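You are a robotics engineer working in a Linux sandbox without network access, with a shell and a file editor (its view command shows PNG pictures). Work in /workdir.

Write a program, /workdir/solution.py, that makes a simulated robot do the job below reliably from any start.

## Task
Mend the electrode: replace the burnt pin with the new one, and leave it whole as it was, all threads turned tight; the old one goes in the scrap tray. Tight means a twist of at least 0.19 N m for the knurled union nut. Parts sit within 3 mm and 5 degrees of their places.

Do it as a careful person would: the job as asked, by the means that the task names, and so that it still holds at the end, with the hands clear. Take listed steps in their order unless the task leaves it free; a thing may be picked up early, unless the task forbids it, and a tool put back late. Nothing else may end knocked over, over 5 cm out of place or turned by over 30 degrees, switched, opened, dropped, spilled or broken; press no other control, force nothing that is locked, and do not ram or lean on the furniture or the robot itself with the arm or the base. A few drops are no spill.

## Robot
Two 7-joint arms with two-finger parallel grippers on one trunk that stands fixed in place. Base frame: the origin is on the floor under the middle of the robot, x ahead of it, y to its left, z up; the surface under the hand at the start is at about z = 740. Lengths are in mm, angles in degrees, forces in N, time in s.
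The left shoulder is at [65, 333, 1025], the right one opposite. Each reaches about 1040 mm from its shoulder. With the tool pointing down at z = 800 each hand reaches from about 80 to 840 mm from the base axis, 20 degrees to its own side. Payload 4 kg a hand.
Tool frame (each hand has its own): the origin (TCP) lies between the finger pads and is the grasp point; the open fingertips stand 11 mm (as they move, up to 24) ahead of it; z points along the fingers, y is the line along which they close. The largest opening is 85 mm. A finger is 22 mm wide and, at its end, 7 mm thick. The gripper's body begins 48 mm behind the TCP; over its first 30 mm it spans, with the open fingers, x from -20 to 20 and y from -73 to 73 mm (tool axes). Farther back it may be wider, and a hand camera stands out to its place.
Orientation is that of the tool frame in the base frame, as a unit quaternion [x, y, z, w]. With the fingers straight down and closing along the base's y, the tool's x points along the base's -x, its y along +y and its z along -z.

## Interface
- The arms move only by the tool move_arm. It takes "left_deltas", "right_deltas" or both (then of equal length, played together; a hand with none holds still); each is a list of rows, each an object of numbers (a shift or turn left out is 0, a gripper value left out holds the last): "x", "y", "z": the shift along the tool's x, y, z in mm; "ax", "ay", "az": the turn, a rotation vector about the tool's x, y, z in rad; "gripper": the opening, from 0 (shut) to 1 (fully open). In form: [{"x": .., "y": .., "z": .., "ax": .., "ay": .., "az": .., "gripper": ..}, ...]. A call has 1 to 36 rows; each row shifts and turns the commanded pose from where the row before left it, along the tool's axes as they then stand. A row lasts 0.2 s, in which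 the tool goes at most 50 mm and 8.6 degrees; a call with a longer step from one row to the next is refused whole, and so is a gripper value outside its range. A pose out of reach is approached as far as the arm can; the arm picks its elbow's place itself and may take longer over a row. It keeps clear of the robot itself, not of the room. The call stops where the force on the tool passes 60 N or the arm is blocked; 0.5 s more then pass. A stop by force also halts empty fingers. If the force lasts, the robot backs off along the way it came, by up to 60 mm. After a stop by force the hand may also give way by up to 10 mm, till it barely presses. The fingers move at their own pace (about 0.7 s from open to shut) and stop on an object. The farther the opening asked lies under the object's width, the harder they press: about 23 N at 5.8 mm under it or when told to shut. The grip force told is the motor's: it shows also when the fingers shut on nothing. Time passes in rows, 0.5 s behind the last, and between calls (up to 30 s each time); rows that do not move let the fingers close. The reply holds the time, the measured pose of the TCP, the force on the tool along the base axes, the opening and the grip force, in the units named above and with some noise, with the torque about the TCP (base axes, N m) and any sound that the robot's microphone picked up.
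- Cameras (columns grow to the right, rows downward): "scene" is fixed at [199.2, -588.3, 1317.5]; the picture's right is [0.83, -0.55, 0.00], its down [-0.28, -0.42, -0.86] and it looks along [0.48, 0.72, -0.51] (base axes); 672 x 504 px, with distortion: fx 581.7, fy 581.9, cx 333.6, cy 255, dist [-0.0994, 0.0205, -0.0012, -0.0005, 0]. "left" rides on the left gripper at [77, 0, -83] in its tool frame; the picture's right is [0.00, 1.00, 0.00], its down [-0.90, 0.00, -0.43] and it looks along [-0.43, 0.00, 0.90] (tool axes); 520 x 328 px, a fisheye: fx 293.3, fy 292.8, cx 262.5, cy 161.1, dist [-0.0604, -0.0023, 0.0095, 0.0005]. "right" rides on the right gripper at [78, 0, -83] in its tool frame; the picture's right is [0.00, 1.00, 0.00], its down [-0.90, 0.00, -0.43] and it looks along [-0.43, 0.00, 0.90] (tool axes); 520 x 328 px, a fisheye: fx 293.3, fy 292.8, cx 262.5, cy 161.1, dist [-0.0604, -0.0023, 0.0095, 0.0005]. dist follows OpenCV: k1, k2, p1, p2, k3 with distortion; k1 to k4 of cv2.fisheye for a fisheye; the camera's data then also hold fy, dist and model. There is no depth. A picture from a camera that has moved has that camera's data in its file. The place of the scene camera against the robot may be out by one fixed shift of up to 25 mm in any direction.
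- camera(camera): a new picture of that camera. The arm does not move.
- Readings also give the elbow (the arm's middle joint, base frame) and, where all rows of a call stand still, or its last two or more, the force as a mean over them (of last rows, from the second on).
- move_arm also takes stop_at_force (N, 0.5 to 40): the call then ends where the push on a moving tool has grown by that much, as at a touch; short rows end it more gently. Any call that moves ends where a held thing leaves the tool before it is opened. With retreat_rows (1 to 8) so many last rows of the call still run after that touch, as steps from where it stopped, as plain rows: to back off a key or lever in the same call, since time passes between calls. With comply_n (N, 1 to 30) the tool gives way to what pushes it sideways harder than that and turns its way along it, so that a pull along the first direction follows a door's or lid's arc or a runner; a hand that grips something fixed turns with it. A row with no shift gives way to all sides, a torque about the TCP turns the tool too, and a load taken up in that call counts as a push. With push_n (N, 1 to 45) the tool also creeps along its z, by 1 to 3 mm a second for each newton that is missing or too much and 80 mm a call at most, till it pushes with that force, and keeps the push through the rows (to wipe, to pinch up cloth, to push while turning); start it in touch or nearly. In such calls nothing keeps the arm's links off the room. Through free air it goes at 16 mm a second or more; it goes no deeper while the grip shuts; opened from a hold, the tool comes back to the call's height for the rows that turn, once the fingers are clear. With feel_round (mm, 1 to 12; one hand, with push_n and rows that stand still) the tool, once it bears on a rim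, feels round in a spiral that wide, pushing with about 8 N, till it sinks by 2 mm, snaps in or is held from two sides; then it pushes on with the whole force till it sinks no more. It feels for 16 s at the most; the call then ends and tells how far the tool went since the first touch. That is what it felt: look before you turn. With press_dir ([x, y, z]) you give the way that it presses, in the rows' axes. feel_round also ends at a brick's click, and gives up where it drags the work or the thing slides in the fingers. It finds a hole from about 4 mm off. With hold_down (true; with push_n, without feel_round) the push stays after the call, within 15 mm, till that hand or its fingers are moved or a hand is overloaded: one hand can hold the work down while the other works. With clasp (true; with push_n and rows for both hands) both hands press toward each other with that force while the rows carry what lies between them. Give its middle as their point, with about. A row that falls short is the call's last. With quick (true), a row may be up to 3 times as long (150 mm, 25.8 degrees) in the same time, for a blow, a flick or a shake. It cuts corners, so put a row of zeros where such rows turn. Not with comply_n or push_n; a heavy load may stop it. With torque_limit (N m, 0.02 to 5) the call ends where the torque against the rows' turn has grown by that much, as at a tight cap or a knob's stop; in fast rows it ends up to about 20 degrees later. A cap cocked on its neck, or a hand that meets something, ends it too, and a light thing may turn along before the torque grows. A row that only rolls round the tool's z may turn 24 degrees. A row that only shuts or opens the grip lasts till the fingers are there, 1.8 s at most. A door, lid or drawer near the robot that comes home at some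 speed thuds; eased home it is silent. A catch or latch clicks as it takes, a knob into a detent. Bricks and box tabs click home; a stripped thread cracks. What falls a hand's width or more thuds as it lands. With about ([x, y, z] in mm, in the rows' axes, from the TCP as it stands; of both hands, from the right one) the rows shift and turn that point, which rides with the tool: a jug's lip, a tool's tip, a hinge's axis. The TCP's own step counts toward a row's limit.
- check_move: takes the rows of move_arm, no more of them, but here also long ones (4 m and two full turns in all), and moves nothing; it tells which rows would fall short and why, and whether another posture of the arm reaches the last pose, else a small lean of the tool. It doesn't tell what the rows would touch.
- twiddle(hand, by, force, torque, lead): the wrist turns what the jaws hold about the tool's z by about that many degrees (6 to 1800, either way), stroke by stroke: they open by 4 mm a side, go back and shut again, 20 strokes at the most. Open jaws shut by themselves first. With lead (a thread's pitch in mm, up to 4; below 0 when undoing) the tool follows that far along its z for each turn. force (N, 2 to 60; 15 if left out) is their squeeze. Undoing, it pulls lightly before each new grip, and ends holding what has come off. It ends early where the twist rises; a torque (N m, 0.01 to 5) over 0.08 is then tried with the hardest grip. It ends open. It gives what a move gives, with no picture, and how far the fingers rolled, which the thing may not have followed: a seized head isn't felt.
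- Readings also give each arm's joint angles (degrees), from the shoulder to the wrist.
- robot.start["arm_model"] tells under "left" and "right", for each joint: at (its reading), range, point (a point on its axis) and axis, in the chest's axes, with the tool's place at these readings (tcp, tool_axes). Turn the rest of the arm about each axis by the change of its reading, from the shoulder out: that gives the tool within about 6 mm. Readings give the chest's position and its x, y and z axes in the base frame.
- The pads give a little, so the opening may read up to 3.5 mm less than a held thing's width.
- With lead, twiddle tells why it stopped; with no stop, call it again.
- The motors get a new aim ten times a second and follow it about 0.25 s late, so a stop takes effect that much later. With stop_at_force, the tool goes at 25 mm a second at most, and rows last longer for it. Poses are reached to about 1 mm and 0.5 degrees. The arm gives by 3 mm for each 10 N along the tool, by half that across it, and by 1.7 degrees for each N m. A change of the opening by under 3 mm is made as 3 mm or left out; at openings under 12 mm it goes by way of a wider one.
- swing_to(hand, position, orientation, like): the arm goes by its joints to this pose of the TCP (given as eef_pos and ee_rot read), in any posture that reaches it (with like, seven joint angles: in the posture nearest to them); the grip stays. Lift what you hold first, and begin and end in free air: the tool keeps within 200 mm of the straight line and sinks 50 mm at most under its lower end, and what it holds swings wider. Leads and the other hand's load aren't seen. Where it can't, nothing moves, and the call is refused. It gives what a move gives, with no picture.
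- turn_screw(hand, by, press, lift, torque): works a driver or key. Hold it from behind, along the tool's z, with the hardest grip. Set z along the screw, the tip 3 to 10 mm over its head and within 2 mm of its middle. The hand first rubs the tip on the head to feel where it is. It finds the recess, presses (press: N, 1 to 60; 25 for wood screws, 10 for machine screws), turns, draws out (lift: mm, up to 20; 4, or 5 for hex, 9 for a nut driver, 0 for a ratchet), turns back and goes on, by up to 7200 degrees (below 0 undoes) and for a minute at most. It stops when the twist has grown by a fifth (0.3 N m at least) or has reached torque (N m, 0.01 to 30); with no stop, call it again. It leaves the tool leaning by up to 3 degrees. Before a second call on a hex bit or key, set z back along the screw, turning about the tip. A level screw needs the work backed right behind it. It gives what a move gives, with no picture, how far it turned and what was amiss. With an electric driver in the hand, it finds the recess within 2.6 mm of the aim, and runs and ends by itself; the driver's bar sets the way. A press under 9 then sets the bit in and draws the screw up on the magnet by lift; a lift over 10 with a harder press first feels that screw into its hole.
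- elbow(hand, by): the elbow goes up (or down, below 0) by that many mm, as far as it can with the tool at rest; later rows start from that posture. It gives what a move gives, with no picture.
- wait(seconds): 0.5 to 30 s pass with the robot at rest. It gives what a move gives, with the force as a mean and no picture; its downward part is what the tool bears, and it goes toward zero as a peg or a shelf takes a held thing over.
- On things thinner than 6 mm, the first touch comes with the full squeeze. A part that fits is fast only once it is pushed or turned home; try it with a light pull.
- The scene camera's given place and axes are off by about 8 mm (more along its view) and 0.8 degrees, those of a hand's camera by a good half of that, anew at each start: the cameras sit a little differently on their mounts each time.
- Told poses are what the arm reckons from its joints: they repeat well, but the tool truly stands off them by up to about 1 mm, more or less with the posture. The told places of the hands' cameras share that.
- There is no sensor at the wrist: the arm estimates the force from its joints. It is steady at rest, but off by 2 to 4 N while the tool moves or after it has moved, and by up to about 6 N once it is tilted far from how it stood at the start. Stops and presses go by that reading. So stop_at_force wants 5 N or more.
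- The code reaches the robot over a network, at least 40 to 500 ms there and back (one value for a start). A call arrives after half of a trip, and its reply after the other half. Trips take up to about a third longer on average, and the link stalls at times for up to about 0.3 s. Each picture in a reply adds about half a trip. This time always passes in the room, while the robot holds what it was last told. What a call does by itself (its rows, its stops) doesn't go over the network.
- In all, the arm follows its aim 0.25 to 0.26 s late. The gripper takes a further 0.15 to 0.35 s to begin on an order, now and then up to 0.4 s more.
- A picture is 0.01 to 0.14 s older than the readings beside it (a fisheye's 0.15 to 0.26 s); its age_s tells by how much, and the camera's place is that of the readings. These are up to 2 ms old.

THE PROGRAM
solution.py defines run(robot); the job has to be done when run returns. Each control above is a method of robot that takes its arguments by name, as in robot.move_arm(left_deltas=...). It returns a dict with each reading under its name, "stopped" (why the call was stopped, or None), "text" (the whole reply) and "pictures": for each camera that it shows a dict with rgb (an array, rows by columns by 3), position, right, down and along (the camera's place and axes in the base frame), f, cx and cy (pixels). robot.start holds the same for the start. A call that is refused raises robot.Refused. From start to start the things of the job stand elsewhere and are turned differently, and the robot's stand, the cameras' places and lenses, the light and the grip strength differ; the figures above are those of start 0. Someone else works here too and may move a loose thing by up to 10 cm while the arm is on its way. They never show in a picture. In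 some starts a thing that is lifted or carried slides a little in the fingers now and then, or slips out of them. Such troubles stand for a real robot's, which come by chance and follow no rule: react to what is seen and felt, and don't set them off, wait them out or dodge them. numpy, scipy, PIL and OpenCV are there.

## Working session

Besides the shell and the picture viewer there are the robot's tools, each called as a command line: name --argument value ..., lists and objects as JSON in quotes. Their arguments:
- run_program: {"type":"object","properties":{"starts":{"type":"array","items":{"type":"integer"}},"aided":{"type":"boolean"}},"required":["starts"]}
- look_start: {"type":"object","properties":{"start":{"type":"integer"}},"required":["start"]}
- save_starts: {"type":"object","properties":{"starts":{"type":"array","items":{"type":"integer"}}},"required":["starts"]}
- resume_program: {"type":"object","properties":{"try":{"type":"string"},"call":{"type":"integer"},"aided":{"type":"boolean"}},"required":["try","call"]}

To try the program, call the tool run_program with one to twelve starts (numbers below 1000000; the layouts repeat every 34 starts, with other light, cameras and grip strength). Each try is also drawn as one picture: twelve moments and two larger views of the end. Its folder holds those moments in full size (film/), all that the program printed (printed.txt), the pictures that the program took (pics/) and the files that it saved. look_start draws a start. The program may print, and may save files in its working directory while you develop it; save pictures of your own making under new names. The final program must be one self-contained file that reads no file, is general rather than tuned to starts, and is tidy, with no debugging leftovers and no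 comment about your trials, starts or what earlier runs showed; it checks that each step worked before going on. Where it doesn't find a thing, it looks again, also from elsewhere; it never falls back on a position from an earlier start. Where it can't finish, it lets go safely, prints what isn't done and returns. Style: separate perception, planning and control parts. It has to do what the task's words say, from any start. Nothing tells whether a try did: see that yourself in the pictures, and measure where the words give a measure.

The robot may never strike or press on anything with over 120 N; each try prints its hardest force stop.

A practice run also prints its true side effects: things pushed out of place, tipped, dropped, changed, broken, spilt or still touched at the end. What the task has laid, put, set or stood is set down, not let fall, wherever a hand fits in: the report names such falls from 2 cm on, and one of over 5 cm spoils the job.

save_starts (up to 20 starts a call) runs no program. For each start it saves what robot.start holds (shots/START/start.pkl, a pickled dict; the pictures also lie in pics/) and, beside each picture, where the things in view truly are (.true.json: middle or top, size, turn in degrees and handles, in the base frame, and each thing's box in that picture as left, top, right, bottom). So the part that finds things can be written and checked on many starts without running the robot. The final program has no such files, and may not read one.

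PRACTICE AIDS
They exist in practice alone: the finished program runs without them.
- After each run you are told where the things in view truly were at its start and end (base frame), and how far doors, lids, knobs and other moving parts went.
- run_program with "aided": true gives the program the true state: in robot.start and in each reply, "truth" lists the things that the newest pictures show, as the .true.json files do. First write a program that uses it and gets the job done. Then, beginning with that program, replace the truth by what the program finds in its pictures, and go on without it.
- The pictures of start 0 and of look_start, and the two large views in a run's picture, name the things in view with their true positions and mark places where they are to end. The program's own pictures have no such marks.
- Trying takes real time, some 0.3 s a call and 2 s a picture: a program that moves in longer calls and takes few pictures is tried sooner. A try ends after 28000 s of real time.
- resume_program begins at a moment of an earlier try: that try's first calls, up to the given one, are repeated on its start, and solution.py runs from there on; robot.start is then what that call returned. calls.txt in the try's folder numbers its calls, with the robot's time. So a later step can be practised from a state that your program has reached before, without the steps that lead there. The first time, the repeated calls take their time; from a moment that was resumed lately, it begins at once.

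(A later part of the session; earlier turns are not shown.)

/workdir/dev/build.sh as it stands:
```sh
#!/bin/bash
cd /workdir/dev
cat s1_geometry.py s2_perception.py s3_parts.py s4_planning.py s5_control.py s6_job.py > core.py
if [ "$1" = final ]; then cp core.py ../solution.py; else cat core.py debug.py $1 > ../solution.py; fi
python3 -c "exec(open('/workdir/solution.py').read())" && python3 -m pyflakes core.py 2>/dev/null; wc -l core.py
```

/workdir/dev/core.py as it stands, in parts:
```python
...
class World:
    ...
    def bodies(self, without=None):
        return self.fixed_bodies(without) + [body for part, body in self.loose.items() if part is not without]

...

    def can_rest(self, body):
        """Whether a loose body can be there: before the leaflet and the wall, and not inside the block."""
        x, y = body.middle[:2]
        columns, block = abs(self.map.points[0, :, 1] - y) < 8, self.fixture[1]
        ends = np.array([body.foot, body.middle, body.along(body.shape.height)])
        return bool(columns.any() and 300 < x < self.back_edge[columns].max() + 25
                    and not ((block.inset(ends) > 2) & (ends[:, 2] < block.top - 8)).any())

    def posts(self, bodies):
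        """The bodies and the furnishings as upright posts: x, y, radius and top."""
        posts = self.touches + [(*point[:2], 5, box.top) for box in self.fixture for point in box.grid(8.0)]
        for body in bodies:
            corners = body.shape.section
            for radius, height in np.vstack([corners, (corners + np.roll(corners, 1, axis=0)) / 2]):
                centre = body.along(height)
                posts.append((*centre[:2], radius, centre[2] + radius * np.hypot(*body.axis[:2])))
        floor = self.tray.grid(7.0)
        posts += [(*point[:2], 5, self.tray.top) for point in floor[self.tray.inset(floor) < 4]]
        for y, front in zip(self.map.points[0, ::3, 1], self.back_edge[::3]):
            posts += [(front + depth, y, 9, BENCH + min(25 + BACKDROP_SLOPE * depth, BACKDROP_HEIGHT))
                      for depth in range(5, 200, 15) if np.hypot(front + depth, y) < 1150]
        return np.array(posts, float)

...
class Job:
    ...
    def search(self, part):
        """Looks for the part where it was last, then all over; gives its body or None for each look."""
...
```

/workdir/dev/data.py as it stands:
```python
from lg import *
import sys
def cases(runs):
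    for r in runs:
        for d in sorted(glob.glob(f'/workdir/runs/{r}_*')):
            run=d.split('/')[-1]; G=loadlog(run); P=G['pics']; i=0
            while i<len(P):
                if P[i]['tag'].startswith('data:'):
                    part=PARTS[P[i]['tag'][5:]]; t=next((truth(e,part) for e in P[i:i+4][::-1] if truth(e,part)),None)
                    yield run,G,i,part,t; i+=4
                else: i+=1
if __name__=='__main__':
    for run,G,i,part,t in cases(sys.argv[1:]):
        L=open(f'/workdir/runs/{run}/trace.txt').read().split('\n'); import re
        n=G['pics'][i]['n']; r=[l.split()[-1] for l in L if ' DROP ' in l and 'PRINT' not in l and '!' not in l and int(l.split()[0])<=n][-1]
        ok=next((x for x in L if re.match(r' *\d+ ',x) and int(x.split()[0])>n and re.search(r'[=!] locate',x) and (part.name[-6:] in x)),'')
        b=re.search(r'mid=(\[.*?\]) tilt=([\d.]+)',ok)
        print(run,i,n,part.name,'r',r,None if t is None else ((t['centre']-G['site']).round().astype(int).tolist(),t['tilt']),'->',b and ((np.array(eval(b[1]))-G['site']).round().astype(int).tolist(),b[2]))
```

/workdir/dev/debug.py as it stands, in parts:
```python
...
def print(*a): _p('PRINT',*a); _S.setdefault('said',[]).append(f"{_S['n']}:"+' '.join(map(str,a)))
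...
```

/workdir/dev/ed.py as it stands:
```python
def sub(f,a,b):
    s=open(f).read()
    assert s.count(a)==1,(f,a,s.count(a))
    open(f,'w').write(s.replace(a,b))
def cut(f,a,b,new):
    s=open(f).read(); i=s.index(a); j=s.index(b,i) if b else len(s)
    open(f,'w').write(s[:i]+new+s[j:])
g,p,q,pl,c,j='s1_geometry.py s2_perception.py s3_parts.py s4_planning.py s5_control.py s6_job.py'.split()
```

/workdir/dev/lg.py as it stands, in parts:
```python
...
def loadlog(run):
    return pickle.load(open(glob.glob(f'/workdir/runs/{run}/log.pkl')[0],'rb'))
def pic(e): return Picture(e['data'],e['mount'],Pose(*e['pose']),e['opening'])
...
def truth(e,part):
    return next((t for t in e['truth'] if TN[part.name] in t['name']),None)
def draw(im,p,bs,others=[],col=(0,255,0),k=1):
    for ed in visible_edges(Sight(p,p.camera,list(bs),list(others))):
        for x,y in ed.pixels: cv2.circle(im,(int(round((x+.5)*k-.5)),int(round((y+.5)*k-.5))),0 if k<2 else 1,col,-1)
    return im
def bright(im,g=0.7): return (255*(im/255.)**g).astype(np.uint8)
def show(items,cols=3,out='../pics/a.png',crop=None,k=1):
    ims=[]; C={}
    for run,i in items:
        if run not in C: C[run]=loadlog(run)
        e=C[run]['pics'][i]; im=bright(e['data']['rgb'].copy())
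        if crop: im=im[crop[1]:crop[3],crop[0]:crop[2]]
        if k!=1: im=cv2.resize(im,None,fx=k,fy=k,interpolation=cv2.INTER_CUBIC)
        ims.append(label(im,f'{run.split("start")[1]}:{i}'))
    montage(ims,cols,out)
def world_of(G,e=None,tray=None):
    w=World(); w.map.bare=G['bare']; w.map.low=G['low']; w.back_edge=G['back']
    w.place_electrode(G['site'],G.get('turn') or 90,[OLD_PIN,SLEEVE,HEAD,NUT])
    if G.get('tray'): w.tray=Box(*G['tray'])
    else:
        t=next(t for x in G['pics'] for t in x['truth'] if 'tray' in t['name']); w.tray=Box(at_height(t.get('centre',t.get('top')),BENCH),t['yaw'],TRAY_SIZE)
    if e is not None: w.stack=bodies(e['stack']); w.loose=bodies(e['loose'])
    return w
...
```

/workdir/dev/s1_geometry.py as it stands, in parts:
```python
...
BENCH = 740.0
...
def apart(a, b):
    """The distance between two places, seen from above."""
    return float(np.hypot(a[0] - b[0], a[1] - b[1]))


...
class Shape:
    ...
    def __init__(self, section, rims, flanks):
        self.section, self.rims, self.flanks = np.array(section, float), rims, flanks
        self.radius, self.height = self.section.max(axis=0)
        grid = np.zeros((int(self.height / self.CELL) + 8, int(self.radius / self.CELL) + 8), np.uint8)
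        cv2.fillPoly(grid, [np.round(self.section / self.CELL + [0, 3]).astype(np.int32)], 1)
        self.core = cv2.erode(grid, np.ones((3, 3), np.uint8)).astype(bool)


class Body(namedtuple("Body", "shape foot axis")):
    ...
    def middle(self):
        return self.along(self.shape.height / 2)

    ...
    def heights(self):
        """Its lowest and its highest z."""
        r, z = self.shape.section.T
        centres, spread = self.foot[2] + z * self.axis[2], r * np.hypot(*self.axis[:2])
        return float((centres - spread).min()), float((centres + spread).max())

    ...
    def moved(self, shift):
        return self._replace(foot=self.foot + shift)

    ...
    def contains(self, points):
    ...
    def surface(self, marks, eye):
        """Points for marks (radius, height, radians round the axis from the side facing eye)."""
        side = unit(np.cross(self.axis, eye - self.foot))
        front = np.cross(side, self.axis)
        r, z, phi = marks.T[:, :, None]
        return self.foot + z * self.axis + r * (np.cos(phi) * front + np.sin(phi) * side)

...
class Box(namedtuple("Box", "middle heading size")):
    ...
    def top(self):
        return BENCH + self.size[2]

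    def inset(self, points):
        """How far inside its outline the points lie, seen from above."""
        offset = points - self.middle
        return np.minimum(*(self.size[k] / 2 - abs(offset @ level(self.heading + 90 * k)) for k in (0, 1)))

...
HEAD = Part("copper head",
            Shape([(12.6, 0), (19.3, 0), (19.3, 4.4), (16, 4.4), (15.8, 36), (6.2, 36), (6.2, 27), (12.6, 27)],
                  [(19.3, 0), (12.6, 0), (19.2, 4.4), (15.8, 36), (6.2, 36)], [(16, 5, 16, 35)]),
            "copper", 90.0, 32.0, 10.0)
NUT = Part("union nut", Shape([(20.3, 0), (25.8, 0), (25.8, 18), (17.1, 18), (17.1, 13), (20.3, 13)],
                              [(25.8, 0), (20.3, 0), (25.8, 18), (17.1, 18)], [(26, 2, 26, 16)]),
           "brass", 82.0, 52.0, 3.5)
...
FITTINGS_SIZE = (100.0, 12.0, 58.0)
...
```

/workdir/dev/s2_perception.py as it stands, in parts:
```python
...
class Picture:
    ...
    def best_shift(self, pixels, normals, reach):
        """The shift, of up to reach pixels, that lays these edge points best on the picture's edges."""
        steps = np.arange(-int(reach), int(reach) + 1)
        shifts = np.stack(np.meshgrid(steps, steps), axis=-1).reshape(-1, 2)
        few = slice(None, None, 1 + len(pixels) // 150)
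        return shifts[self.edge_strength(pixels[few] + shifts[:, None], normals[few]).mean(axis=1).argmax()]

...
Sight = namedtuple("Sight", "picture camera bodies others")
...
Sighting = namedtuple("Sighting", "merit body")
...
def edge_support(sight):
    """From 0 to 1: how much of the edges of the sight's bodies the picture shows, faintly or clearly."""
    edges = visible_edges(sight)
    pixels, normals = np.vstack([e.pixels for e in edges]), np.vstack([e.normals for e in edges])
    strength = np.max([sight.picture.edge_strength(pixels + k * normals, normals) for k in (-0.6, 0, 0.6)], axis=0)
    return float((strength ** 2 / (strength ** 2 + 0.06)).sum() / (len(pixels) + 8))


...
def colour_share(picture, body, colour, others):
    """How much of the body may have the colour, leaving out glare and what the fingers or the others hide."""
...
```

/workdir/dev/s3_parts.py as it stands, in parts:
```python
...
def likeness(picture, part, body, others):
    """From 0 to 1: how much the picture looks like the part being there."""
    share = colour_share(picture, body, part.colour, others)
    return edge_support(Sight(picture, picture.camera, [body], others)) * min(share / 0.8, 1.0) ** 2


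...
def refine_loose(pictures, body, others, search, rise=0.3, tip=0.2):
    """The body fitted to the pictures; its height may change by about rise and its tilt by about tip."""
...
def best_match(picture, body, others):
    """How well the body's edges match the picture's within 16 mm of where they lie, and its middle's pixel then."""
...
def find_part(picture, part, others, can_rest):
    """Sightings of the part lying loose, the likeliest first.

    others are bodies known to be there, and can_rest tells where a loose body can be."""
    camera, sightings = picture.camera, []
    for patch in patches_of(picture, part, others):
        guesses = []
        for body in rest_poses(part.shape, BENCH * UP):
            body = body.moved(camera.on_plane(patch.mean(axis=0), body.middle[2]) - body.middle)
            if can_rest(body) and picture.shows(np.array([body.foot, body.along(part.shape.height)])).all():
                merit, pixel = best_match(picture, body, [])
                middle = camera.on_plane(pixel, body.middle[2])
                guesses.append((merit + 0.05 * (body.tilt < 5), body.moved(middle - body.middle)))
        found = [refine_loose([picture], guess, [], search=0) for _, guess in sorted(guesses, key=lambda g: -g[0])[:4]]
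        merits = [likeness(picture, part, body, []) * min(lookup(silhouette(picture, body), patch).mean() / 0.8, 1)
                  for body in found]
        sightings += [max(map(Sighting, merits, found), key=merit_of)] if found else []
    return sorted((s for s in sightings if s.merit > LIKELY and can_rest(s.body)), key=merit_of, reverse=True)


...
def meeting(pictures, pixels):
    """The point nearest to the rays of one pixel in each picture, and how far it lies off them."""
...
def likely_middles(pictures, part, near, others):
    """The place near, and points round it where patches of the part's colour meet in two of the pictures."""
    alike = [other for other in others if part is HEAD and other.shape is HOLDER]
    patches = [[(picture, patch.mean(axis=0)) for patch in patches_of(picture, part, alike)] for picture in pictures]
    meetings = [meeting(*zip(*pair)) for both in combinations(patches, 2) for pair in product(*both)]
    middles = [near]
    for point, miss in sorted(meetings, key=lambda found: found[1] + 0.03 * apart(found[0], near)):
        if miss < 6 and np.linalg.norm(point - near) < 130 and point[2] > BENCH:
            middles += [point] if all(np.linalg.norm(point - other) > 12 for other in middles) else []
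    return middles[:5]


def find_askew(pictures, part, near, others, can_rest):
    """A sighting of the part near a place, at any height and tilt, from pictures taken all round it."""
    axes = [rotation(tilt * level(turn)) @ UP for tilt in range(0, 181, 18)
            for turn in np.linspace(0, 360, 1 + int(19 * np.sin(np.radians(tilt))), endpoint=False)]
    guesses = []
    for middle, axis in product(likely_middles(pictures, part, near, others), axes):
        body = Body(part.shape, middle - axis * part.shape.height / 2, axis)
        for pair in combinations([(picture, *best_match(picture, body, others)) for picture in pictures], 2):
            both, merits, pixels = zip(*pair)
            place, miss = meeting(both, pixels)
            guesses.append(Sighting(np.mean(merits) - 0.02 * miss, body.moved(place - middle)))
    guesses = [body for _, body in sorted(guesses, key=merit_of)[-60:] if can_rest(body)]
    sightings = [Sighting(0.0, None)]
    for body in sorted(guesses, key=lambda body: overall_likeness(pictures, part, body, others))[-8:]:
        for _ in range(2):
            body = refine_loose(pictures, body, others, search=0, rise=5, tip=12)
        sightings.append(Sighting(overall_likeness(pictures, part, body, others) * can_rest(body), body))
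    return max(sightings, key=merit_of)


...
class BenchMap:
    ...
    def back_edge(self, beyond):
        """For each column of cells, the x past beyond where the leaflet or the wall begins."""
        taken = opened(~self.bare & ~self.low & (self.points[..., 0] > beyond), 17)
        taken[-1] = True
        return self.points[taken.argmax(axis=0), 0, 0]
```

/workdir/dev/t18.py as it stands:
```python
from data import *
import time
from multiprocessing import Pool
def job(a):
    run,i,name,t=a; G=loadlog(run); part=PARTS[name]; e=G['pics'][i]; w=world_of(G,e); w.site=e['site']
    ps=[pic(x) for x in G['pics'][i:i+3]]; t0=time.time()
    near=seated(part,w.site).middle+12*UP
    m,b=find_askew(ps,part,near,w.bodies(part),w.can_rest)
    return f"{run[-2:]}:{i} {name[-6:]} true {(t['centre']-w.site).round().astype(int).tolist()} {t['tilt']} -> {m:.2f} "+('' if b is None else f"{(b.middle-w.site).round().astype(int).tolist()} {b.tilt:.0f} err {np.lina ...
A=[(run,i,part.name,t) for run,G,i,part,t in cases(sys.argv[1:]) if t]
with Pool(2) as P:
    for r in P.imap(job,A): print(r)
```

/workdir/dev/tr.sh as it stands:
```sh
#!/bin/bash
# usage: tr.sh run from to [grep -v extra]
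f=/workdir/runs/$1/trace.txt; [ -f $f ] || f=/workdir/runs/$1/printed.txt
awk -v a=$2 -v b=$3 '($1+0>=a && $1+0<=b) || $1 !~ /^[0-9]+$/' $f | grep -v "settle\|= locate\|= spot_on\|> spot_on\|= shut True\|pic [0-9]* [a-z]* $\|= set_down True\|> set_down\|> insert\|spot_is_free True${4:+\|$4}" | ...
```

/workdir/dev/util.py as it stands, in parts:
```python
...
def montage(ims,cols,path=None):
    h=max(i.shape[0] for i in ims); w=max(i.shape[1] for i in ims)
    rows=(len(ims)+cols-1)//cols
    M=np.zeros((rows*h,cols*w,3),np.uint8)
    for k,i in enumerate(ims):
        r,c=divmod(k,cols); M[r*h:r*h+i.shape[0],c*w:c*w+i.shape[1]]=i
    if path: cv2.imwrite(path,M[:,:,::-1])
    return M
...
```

```bash
cd /workdir/dev; cat > /tmp/e.py <<'EOF'
from ed import *
sub(p,"        steps = np.arange(-int(reach), int(reach) + 1)\n","        steps = np.arange(-int(reach), int(reach) + 1, 1 if reach < 12 else 2)\n")
sub(q,"if miss < 6 and np.linalg.norm(point - near) < 130 and point[2] > BENCH:","if miss < 6 and apart(point, near) < 120 and BENCH < point[2] < BENCH + 160:")
cut(q,"        for pair in combinations([(picture, *best_match","    guesses = [body for _",'''        matches = sorted(((*best_match(picture, body, others), picture) for picture in pictures), key=lambda m: m[0])
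        merits, pixels, best = zip(*matches[-2:])
        place, miss = meeting(best, pixels)
        guesses.append(Sighting(np.mean(merits) - 0.02 * miss, body.moved(place - middle)))
''')
sub(q,'''    guesses = [body for _, body in sorted(guesses, key=merit_of)[-60:] if can_rest(body)]
''','''    guesses = [body for _, body in sorted(guesses, key=merit_of) if can_rest(part, body)][-40:]
''')
sub(q,"others) * can_rest(body), body))","others) * can_rest(part, body), body))")
sub(q,"if can_rest(body) and picture.shows","if can_rest(part, body) and picture.shows")
sub(q,"and can_rest(s.body))","and can_rest(part, s.body))")
sub(q,"can_rest tells where a loose body can be","can_rest tells where a loose part can be")
cut(pl,"    def can_rest(","    def posts(",'''    def can_rest(self, part, body):
        """Whether the loose part can be there: before the leaflet and the wall, inside nothing and not in the air."""
        x, y = body.middle[:2]
        columns, block = abs(self.map.points[0, :, 1] - y) < 8, self.fixture[1]
        girth = body.surface(np.array([(*body.shape.girth, phi) for phi in np.arange(12) * np.pi / 6]), self.site)
        inside = [other.contains(girth) for other in self.bodies(part)]
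        inside.append((block.inset(girth) > 1) & (girth[:, 2] < block.top - 2))
        support = self.top(part) if apart(body.middle, self.site) < 45 else BENCH + FITTINGS_SIZE[2]
        return bool(columns.any() and 300 < x < self.back_edge[columns].max() + 25
                    and np.any(inside, axis=0).mean() < 0.3 and BENCH - 5 < body.heights[0] < support + 3)

''')
sub(g,"        self.radius, self.height = self.section.max(axis=0)\n","        self.radius, self.height = self.section.max(axis=0)\n        self.girth = np.reshape(flanks[0], (2, 2)).mean(axis=0)\n")
EOF
PYTHONPATH=. python3 /tmp/e.py; ./build.sh; OMP_NUM_THREADS=1 python3 t18.py 015
```

```text
1749 core.py
25:13 on nut true [-109, 13, 9] 180 -> 0.85 [-109, 14, 6] 177 err 4 [0.84, 0.87, 0.85] 10s
25:21 r head true [-4, 5, 128] 22 -> 0.84 [-4, 5, 127] 22 err 1 [0.84, 0.84, 0.84] 7s
27:21 sleeve true [-195, 111, 7] 0 -> 0.00  5s
27:37 ew pin true [-6, 19, 104] 73 -> 0.75 [-5, 20, 104] 73 err 1 [0.76, 0.78, 0.73] 17s
27:45 sleeve true [-73, 21, 12] 90 -> 0.71 [-72, 22, 12] 93 err 1 [0.7, 0.64, 0.79] 6s
27:75 sleeve true [-58, -80, 12] 90 -> 0.77 [-56, -79, 12] 88 err 2 [0.76, 0.76, 0.78] 6s
28:20 sleeve true [-96, 220, 7] 180 -> 0.00  4s
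28:29 nt pin true [126, 141, 12] 90 -> 0.26 [-104, 18, 42] 59 err 262 [0.44, 0.3, 0.02] 11s
28:51 ew pin true [-98, -53, 12] 90 -> 0.43 [19, 24, 35] 58 err 142 [0.36, 0.51, 0.44] 14s
28:63 ew pin true [-91, -31, 32] 0 -> 0.63 [-90, -30, 33] 1 err 1 [0.62, 0.73, 0.55] 13s
28:76 sleeve true [0, 1, 109] 180 -> 0.76 [-1, 1, 107] 9 err 3 [0.78, 0.73, 0.78] 7s
28:84 r head true [-228, 114, 18] 96 -> 0.45 [0, 4, 97] 164 err 265 [0.7, 0.29, 0.35] 7s
28:105 r head true [-324, -34, 18] 0 -> 0.22 [-5, -4, 97] 34 err 330 [0.24, 0.13, 0.29] 7s
29:21 sleeve true [-71, -7, 7] 180 -> 0.73 [-72, -5, 7] 19 err 2 [0.7, 0.73, 0.75] 6s
29:32 sleeve true [-165, 249, 7] 180 -> 0.00  5s
29:43 nt pin true [152, -74, 12] 90 -> 0.37 [-119, 15, 49] 33 err 288 [0.49, 0.62, 0.0] 17s
29:81 sleeve true [-328, -96, 7] 0 -> 0.00  4s
29:93 sleeve true [115, 98, 7] 0 -> 0.00  5s
29:113 r head true [-6, -3, 128] 22 -> 0.81 [-6, -3, 129] 22 err 1 [0.81, 0.84, 0.79] 7s
29:124 on nut true [9, -250, 9] 0 -> 0.01 [6, -3, 101] 141 err 264 [0.0, 0.0, 0.02] 8s
30:13 on nut true [96, 150, 9] 0 -> 0.04 [-8, 5, 77] 123 err 191 [0.11, 0.0, 0.0] 8s
30:22 r head true [-154, -313, 18] 96 -> 0.24 [0, 5, 96] 21 err 362 [0.12, 0.46, 0.14] 7s
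30:41 nt pin true [-166, -285, 12] 90 -> 0.02 [-9, -7, 84] 86 err 328 [0.0, 0.05, 0.0] 10s
30:68 ew pin true [-4, -11, 122] 0 -> 0.71 [-4, -10, 121] 0 err 1 [0.67, 0.73, 0.72] 16s
30:127 sleeve true [-355, 223, 12] 90 -> 0.00  5s
31:13 on nut true [-3, 3, 120] 37 -> 0.84 [-3, 2, 118] 36 err 2 [0.83, 0.83, 0.86] 9s
32:13 on nut true [-62, -142, 10] 0 -> 0.02 [-4, 0, 68] 36 err 165 [0.04, 0.01, 0.01] 7s
32:21 r head true [-287, 95, 19] 180 -> 0.24 [-1, -6, 93] 36 err 312 [0.11, 0.36, 0.26] 7s
32:30 sleeve true [-76, -76, 8] 0 -> 0.72 [-78, -76, 7] 5 err 3 [0.74, 0.7, 0.71] 6s
32:40 nt pin true [-143, -6, 13] 90 -> 0.01 [-17, 1, 99] 53 err 153 [0.02, 0.0, 0.0] 6s
32:63 ew pin true [115, -62, 13] 90 -> 0.47 [-24, -1, 52] 100 err 157 [0.53, 0.58, 0.29] 16s
32:127 r head true [-75, -187, 26] 34 -> 0.28 [1, -3, 95] 20 err 211 [0.39, 0.26, 0.18] 7s
33:13 on nut true [-3, -1, 119] 37 -> 0.85 [-4, -1, 118] 38 err 1 [0.85, 0.84, 0.85] 8s
```

```bash
cd /workdir/dev; cat > stat.py <<'EOF'
import sys,glob,re,ast,numpy as np,collections
fn=sys.argv[1]; R=collections.defaultdict(list)
for r in sys.argv[2:]:
  for d in sorted(glob.glob(f'/workdir/runs/{r}_*')):
    for l in open(d+'/trace.txt'):
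        m=re.search(r'= '+fn+r' \(([\d.]+), B\(mid=(\[.*?\]) tilt=([\d.]+).*\[\(\'(.*?)\', (\[.*?\]), (\d+)',l)
        if m:
            e=np.linalg.norm(np.array(ast.literal_eval(m[2]))-ast.literal_eval(m[5])); dt=abs(float(m[3])-float(m[6]))
            if m[4]=='sleeve': dt=min(dt,abs(float(m[3])+float(m[6])-180))
            good=e<4.5 and dt<8
            R[m[4],good].append((float(m[1]),d.split('/')[-1].replace('_start','/'),l.split()[0],round(e),round(dt)))
for k in sorted(R):
    v=sorted(R[k]); ms=[x[0] for x in v]
    print(k,len(v),np.percentile(ms,[0,5,50,100]).round(2), v[:3] if k[1] else v[::-1][:7])
EOF
python3 stat.py confirm_loose 011 012 013 014 015; echo; python3 stat.py find_on_electrode 012 013 014 015
```

```text
('ew pin', np.False_) 11 [0.07 0.08 0.33 0.46] [(0.46, '015/27', '225', 20, 73), (0.41, '015/30', '479', 17, 0), (0.39, '015/30', '450', 16, 0), (0.34, '015/30', '354', 12, 0), (0.33, '015/30', '496', 12, 0), (0.33, '015/30', '464', 12, 0), (0.16, '015/28', '342', 131, 0)]
('ew pin', True) 25 [0.68 0.71 0.75 0.78] [(0.68, '012/26', '197', 1, 0), (0.71, '012/22', '202', 1, 0), (0.71, '014/21', '201', 1, 0)]
('nt pin', np.False_) 6 [0.   0.   0.   0.45] [(0.45, '013/13', '219', 9, 13), (0.0, '015/32', '237', 171, 90), (0.0, '015/30', '236', 344, 90), (0.0, '015/29', '266', 194, 90), (0.0, '015/29', '249', 194, 90), (0.0, '015/28', '191', 212, 90)]
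('nt pin', True) 30 [0.75 0.75 0.78 0.81] [(0.75, '013/13', '182', 1, 0), (0.75, '015/32', '199', 2, 0), (0.76, '013/13', '198', 1, 0)]
('on nut', np.False_) 8 [0.   0.   0.02 0.1 ] [(0.1, '015/31', '192', 16, 37), (0.07, '015/31', '105', 21, 37), (0.05, '015/33', '189', 20, 37), (0.04, '015/33', '105', 21, 37), (0.0, '015/32', '105', 175, 0), (0.0, '015/30', '105', 196, 0), (0.0, '015/29', '619', 264, 0)]
('on nut', True) 59 [0.76 0.78 0.82 0.84] [(0.76, '013/13', '536', 1, 0), (0.77, '015/28', '47', 1, 0), (0.78, '013/6', '47', 1, 0)]
('r head', np.False_) 22 [0.07 0.07 0.48 0.55] [(0.55, '015/25', '405', 23, 22), (0.51, '015/25', '449', 21, 22), (0.5, '015/29', '566', 22, 22), (0.49, '015/25', '422', 21, 22), (0.49, '015/25', '375', 21, 22), (0.49, '015/25', '222', 21, 22), (0.49, '015/25', '159', 21, 17)]
('r head', True) 66 [0.74 0.76 0.8  0.85] [(0.74, '014/23', '239', 1, 0), (0.75, '014/12', '238', 1, 0), (0.76, '012/22', '250', 3, 0)]
('sleeve', np.False_) 11 [0.   0.   0.   0.01] [(0.01, '015/32', '184', 147, 0), (0.0, '015/30', '658', 430, 90), (0.0, '015/30', '574', 430, 90), (0.0, '015/29', '477', 182, 0), (0.0, '015/29', '416', 357, 0), (0.0, '015/29', '199', 316, 0), (0.0, '015/29', '149', 125, 0)]
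('sleeve', True) 53 [0.72 0.74 0.77 0.81] [(0.72, '014/19', '214', 3, 0), (0.74, '013/13', '439', 0, 0), (0.74, '013/6', '191', 1, 0)]Traceback (most recent call last):
  File "/workdir/dev/stat.py", line 5, in <module>
    for l in open(d+'/trace.txt'):
             ~~~~^^^^^^^^^^^^^^^^
FileNotFoundError: [Errno 2] No such file or directory: '/workdir/runs/011_start10/trace.txt'
```

```bash
cd /workdir/dev; mv stat.py mstat.py; rm -rf __pycache__; python3 mstat.py confirm_loose 012 013 014 015; echo; ./tr.sh 015_start32 625 700 "reach\|creep True\|swing\|find_tray\|free_hand" | cut -c1-190 | head -50
```

```text
('ew pin', np.False_) 4 [0.02 0.02 0.05 0.15] [(0.15, '015/30', '390', 147, 90), (0.07, '015/30', '505', 121, 90), (0.03, '015/32', '384', 86, 0), (0.02, '015/30', '502', 115, 83)]
('ew pin', True) 71 [0.58 0.61 0.67 0.76] [(0.58, '012/22', '185', 1, 0), (0.59, '015/28', '313', 1, 0), (0.61, '014/19', '44', 2, 0)]
('nt pin', np.False_) 1 [0.48 0.48 0.48 0.48] [(0.48, '015/29', '255', 122, 0)]
('nt pin', True) 54 [0.66 0.68 0.76 0.81] [(0.66, '015/30', '260', 1, 0), (0.68, '013/1', '202', 1, 0), (0.68, '013/5', '166', 4, 0)]
('on nut', True) 69 [0.73 0.82 0.85 0.87] [(0.73, '015/25', '111', 1, 0), (0.82, '012/22', '256', 1, 0), (0.82, '015/28', '599', 1, 0)]
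('r head', np.False_) 3 [0.33 0.34 0.42 0.5 ] [(0.5, '015/32', '667', 10, 34), (0.42, '015/32', '637', 10, 62), (0.33, '015/32', '658', 13, 62)]
('r head', True) 91 [0.6  0.68 0.8  0.84] [(0.6, '015/28', '478', 1, 0), (0.66, '013/1', '279', 1, 0), (0.67, '013/1', '307', 0, 0)]
('sleeve', True) 70 [0.64 0.7  0.74 0.77] [(0.64, '015/27', '432', 1, 0), (0.68, '015/27', '566', 2, 0), (0.69, '015/27', '155', 2, 0)]

 628 1240.4 PRINT Trying again,because DROP r head.
 628 1240.4 > locate copper head
 631 1243.2 = find_on_electrode (0.07,B(mid=[639.6,50.3,846.6] tilt=0.0 hd=0)) [('r head',[565,-137,765],34,159.0)]
 634 1248.7 = find_part [(0.60,B(mid=[558.8,-140.2,757.8] tilt=96.0 hd=-28))] [('r head',[565,-137,765],34,159.0)]
 637 1252.8 = confirm_loose (0.42,B(mid=[558.6,-141.1,757.8] tilt=96.0 hd=-28)) [('r head',[565,-137,765],34,159.0)]
 637 1252.8 > spot_askew copper head
 643 1262.0 = find_askew (0.00,None) [('r head',[565,-137,765],34,159.0)]
 646 1270.4 = find_askew (0.21,B(mid=[561.2,-138.4,760.3] tilt=32.0 hd=-98)) [('r head',[565,-137,765],34,159.0)]
 646 1270.4 = find_askew (0.01,B(mid=[858.2,-25.5,785.9] tilt=45.6 hd=-48)) [('r head',[565,-137,765],34,159.0)]
 649 1278.9 = find_askew (0.00,None) [('r head',[565,-137,765],34,159.0)]
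 649 1278.9 = find_askew (0.72,B(mid=[774.9,-153,793.1] tilt=125.4 hd=-70)) [('r head',[565,-137,765],34,159.0)]
 649 1278.9 = find_askew (0.57,B(mid=[846.5,-20.6,784.5] tilt=59.3 hd=-17)) [11.6s] [('r head',[565,-137,765],34,159.0)]
 652 1300.0 = find_part [(0.66,B(mid=[564.4,-138.2,758] tilt=0.0 hd=-146))] [('r head',[565,-137,765],34,159.0)]
 655 1304.0 = find_part [(0.47,B(mid=[558.7,-149.6,757.8] tilt=96.0 hd=94))] [('r head',[565,-137,765],34,159.0)]
 658 1310.1 = confirm_loose (0.33,B(mid=[561.5,-149.7,762.9] tilt=96.0 hd=94)) [('r head',[565,-137,765],34,159.0)]
 661 1315.7 = find_part [(0.62,B(mid=[561.4,-133,757.8] tilt=96.0 hd=166))] [('r head',[565,-137,765],34,159.0)]
 664 1320.4 = find_part [(0.48,B(mid=[562.9,-144.9,758] tilt=0.0 hd=25))] [('r head',[565,-137,765],34,159.0)]
 667 1326.6 = confirm_loose (0.50,B(mid=[563.2,-144.4,758] tilt=0.0 hd=39)) [('r head',[565,-137,765],34,159.0)]
 667 1326.6 > pick left copper head (False,1,0,18)
 674 1347.6 = shut False p=[558.5,-148.2,776.8] F=[0.1,2,1.1] T=0.04 w=35.6 j7=-67.0 
 674 1347.6 ! pick Mishap the fingers missed the copper head
 676 1356.6 PRINT Trying again,because the fingers missed the copper head.
 676 1356.6 > withdraw
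 681 1368.0 > locate copper head
 684 1373.7 = find_part [(0.82,B(mid=[568,-141.5,758] tilt=0.0 hd=-152))] [('r head',[568,-141,758],0,153.0)]
 687 1380.1 = confirm_loose (0.82,B(mid=[567.7,-141.3,758] tilt=0.1 hd=-111)) [('r head',[568,-141,758],0,153.0)]
 687 1380.1 > pick left copper head (False,0.5,0,10)
 693 1396.0 | move_arm stopped in row 16 (left hand): the force on the tool changed by as much as was asked; the commanded pose now lies on the row's line,as far along as the tool got
 693 1396.0 = creep False p=[569.5,-142.4,792.3] F=[-1.3,2,1.7] T=-0.02 w=41.9 j7=-42.5 
 693 1396.0 ! pick Mishap the fingers met something on their way to the copper head
 695 1404.3 PRINT Trying again,because the fingers met something on their way to the copper head.
 695 1404.3 > locate copper head
 698 1406.5 = find_part [(0.82,B(mid=[568,-140.9,758] tilt=0.0 hd=-87))] [('r head',[568,-141,758],0,153.0)]
```

```bash
cd /workdir/dev; python3 - <<'EOF'
from lg import *
G=loadlog('015_start32'); last=None
for i,e in enumerate(G['pics']):
    t=next((t for t in e['truth'] if t['name'] in('tray','scrap tray')),None)
    if t:
        v=(t.get('centre',t.get('top'))[:2],t['yaw'])
        if v!=last: print(i,e['n'],v); last=v
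print(G['tray'])
EOF
./tr.sh 015_start32 700 845 "reach\|creep True\|swing\|find_tray\|free_hand\|find_part\|locate\|withdraw\| ! " | cut -c1-170 | head -40; ./tr.sh 015_start29 430 437; ./tr.sh 015_start28 455 470;  ./tr.sh 015_start29 570 580
```

```text
0 5 ([595.0, -214.0], -96.0)
127 617 ([594.0, -245.0], -89.0)
145 684 ([613.0, -232.0], -74.0)
148 698 ([614.0, -232.0], -74.0)
(array([ 596.94866943, -214.74801636,  740.        ]), 83.98796844482422, (160.0, 130.0, 30.0))
 701 1412.5 = confirm_loose (0.81,B(mid=[568,-140.9,758] tilt=0.1 hd=-97)) [('r head',[568,-141,758],0,153.0)]
 704 1423.7 > pick right copper head (False,0.5,-6,10)
 707 1427.8 PRINT Trying again,because the right arm found no free way.
 713 1439.7 = confirm_loose (0.81,B(mid=[567.8,-141.1,758] tilt=0.1 hd=-76)) [('r head',[568,-141,758],0,153.0)]
 716 1450.4 > pick right copper head (False,0.5,-6,10)
 719 1454.8 PRINT Trying again,because the right arm found no free way.
 725 1466.8 = confirm_loose (0.80,B(mid=[567.8,-141,758] tilt=0.1 hd=-92)) [('r head',[568,-141,758],0,153.0)]
 728 1478.7 > pick right copper head (False,0.5,6,10)
 731 1483.2 PRINT Trying again,because the right arm found no free way.
 737 1494.8 = confirm_loose (0.80,B(mid=[568,-141,758] tilt=0.1 hd=-91)) [('r head',[568,-141,758],0,153.0)]
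 737 1494.8 > pick left copper head (False,0.5,6,10)
 743 1512.9 | move_arm stopped in row 16 (left hand): the force on the tool changed by as much as was asked; the commanded pose now lies on the row's line,as far along as
 743 1512.9 = creep False p=[565.2,-144.7,794.4] F=[-0.5,1.8,1.8] T=0.04 w=41.9 j7=-94.8 
 745 1521.1 PRINT Trying again,because the fingers met something on their way to the copper head.
 751 1531.4 = confirm_loose (0.81,B(mid=[567.8,-141,758] tilt=0.1 hd=-93)) [('r head',[568,-141,758],0,153.0)]
 751 1531.4 PRINT Trying again,because no hand can take the copper head from where it is.
 762 1560.4 = confirm_loose (0.80,B(mid=[568,-141.1,758] tilt=0.1 hd=-101)) [('r head',[568,-141,758],0,153.0)]
 762 1560.4 > pick left copper head (False,0.5,0,10)
 768 1575.8 | move_arm stopped in row 16 (left hand): the force on the tool changed by as much as was asked; the commanded pose now lies on the row's line,as far along as
 768 1575.8 = creep False p=[569.6,-141.7,792.4] F=[-1.8,1.3,1] T=-0.01 w=41.9 j7=-42.5 
 770 1584.2 PRINT Trying again,because the fingers met something on their way to the copper head.
 776 1592.5 = confirm_loose (0.81,B(mid=[567.9,-141,758] tilt=0.1 hd=-89)) [('r head',[568,-141,758],0,153.0)]
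 776 1592.5 > pick left copper head (False,0.5,6,10)
 782 1611.2 | move_arm stopped in row 16 (left hand): the force on the tool changed by as much as was asked; the commanded pose now lies on the row's line,as far along as
 782 1611.2 = creep False p=[565.1,-144.7,794.1] F=[-1.5,1.9,1.2] T=0.04 w=41.9 j7=-93.6 
 784 1619.3 PRINT Trying again,because the fingers met something on their way to the copper head.
 795 1642.6 = confirm_loose (0.79,B(mid=[567.9,-141,758] tilt=0.1 hd=-100)) [('r head',[568,-141,758],0,153.0)]
 795 1642.6 PRINT Trying again,because no hand can take the copper head from where it is.
 801 1656.4 = confirm_loose (0.82,B(mid=[568.3,-141.1,758] tilt=0.0 hd=53)) [('r head',[568,-141,758],0,153.0)]
 801 1656.4 > pick left copper head (False,0.5,0,10)
 807 1670.1 | move_arm stopped in row 17 (left hand): the force on the tool changed by as much as was asked; the commanded pose now lies on the row's line,as far along as
 807 1670.1 = creep False p=[568.9,-142,792.4] F=[-1.7,1.6,1.9] T=-0.03 w=41.9 j7=-44.6 
 809 1678.4 PRINT Trying again,because the fingers met something on their way to the copper head.
 820 1699.8 = confirm_loose (0.81,B(mid=[567.7,-141.2,758] tilt=0.1 hd=-82)) [('r head',[568,-141,758],0,153.0)]
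 820 1699.8 > pick left copper head (False,0.5,6,10)
 826 1720.1 PRINT Trying again,because the copper head is no longer where it was.
 832 1730.2 = confirm_loose (0.80,B(mid=[567.8,-141.1,758] tilt=0.1 hd=-84)) [('r head',[568,-141,758],0,153.0)]
 832 1730.2 > pick left copper head (False,0.5,6,10)
 838 1748.9 | move_arm stopped in row 15 (left hand): the force on the tool changed by as much as was asked; the commanded pose now lies on the row's line,as far along as
 838 1748.9 = creep False p=[564.7,-144.4,794.4] F=[-0.9,1.6,2.5] T=0.01 w=41.9 j7=-87.1 
 431 703.0 = creep True p=[314.4,5.2,765.9] F=[0.8,1.3,2] T=0.01 w=42.3 j7=-110.1 
 433 706.8 = creep True p=[315.1,5,798.6] F=[-0.6,2.5,1.3] T=0.07 w=23.7 j7=-110.9 
 433 706.8 > put left sleeve (False,1,0,18)
 433 706.8 ! put Mishap there is no place to set the sleeve down
 433 706.8 > free_hand left
 434 710.3 = creep True p=[314.6,4.9,771.6] F=[-0.3,1.6,1.7] T=0.30 w=23.7 j7=-110.9 
 436 718.8 = creep True p=[314.8,4.9,931.9] F=[1.6,1.5,1.5] T=0.15 w=41.7 j7=-109.7 
 436 718.8 PRINT Trying again,because there is no place to set the sleeve down.
 436 718.8 > withdraw
 436 718.8 > free_hand left
 456 800.3 = reach O(low=[647.1,263.7,1011.9] side=-55 lean=-25) left j=[-39,57,-87,75,50,71,18] 
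 457 800.3 = find_part [(0.67,B(mid=[464.3,165,757.8] tilt=96.0 hd=-75))] [('r head',[462,164,758],96,-170.0)]
 459 803.5 = reach O(low=[464.3,165,910] side=-63 lean=-0) left j=[-19,50,-76,98,51,74,-5] 
 460 803.5 = find_part [(0.72,B(mid=[462.2,163.9,757.8] tilt=96.0 hd=-78))] [('r head',[462,164,758],96,-170.0)]
 462 809.0 = reach O(low=[462.2,163.9,877.8] side=177 lean=-0) left j=[-20,69,-94,101,68,90,100] 
 463 809.0 = confirm_loose (0.68,B(mid=[463.1,163.9,757.8] tilt=96.0 hd=-79)) [('r head',[462,164,758],96,-170.0)]
 463 809.0 > pick left copper head (False,1,0,18)
 465 811.1 | check_move left hand would fall short: row 15,16,17,18 (row 15: joint 6,7 at its end (1 is at the shoulder); short by 4.0 mm and 6.0 degrees; another posture of the arm reaches the last pose)
 465 811.1 ! reach Mishap the left arm found no free way
 465 811.1 ! pick Mishap the left arm found no free way
 465 811.1 > free_hand left
 467 815.8 = creep True p=[462.9,164.1,930.8] F=[0.3,-0.1,-1.1] T=-0.07 w=68.3 j7=103.3 
 467 815.8 PRINT Trying again,because the left arm found no free way.
 467 815.8 > withdraw
 467 815.8 > free_hand left
 469 818.5 = creep True p=[462.9,164.1,930.7] F=[0.3,-0.2,-1] T=-0.07 w=85.1 j7=103.3 
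 571 914.9 = reach O(low=[501.6,110.6,869] side=-127 lean=-0) left j=[-1,45,-48,90,37,61,69] 
 572 914.9 = confirm_loose (0.84,B(mid=[501.9,110.7,749] tilt=0.0 hd=-64)) [('on nut',[501,110,749],0,-132.0)]
 572 914.9 > pick left union nut (False,1,0,18)
 575 918.5 = reach O(low=[501.9,110.7,764.3] side=-87 lean=-0) left j=[5,47,-35,94,34,49,32] 
 576 918.5 ! pick Mishap the union nut is no longer where it was
 576 918.5 > free_hand left
 578 926.0 = creep True p=[502.1,110.3,928.9] F=[-1.4,1.6,3] T=0.21 w=85.2 j7=39.3 
 578 926.0 PRINT Trying again,because the union nut is no longer where it was.
 578 926.0 > locate union nut
 580 927.5 = reach O(low=[501.9,110.7,910] side=-67 lean=-0) left j=[5,37,-34,87,22,62,21] 
```

```bash
cd /workdir/dev; python3 - <<'EOF'
from lg import *
ims=[]
for run,n,part in (('015_start29',576,NUT),('015_start32',824,HEAD)):
    G=loadlog(run); i,e=min(((i,e) for i,e in enumerate(G['pics']) if e['tag'].startswith('pick')),key=lambda x:abs(x[1]['n']-n))
    p=pic(e); w=world_of(G,e); b=w.loose[part]; o=w.bodies(part); r=refine_loose([p],b,o,search=4)
    print(i,e['n'],b.middle,r.middle,truth(e,part),likeness(p,part,r,o),edge_support(Sight(p,p.camera,[r],o)),colour_share(p,r,part.colour,o))
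    ims.append(draw(bright(e['data']['rgb']),p,[r],o))
montage(ims,2,'../pics/a.png')
EOF
grep -A14 "^ 42[5-9] \|^ 430 " ../runs/015_start29/trace.txt | cut -c1-220 | head -12
```

```text
120 576 [501.9409858  110.72670505 749.01099406] [501.83796207 113.55542893 749.02858352] {'name': 'knurled union nut', 'centre': [450.0, 103.0, 749.0], 'size': [52.0, 52.0, 18.0], 'yaw': -133.0, 'tilt': 0, 'foot_top_z': [740.0, 758.0]} 3.93408734773355e-05 0.2697147340208559 0.00966183574879227
172 824 [ 567.67608156 -141.1893272   758.01753389] [ 567.83842787 -140.7835102   758.05388652] {'name': 'copper head', 'centre': [568.0, -141.0, 758.0], 'size': [39.0, 39.0, 36.0], 'yaw': 153.0, 'tilt': 0, 'foot_top_z': [740.0, 776.0]} 0.4462313245458872 0.8508155086196141 0.5793650793650794
 425  692.2   pic 88 left 
 425  692.2   = find_askew (0.55, B(mid=[314.4, 5.4, 745.7] tilt=157.1 hd=57)) [1.0s]  [('sleeve', [313.0, 5.0, 747.0], 0, 153.0)]
 425  692.2  = spot_askew B(mid=[314.4, 5.4, 745.7] tilt=157.1 hd=57)   [('sleeve', [313.0, 5.0, 747.0], 0, 153.0)]
 425  692.2 = locate B(mid=[314.4, 5.4, 745.7] tilt=157.1 hd=57)   [('sleeve', [313.0, 5.0, 747.0], 0, 153.0)]
 425  692.2 > pick left sleeve (False, 1.0, 0, 18)
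 428  699.0  = reach O(hover=[315.0, 7.0, 799.0] low=[315.1, 6.6, 766.9] side=57 lean=-0) [0.1s] left j=[51, 34, 0, 112, 1, 33, -110] [('sleeve', [313.0, 5.0, 747.0], 0, 153.0)]
 429  699.0  pic 89 left 
 431  703.0  = creep True [0.0s] p=[314.4, 5.2, 765.9] F=[0.8, 1.3, 2.0] T=0.01 w=42.3 j7=-110.1 
 432  704.7  = shut True [0.0s] p=[314.5, 5.2, 766.0] F=[1.1, 1.5, 2.0] T=0.01 w=23.7 j7=-110.1 
 433  706.8  = creep True [0.0s] p=[315.1, 5.0, 798.6] F=[-0.6, 2.5, 1.3] T=0.07 w=23.7 j7=-110.9 
 433  706.8 > put left sleeve (False, 1.0, 0, 18)
 433  706.8 ! put Mishap there is no place to set the sleeve down
```

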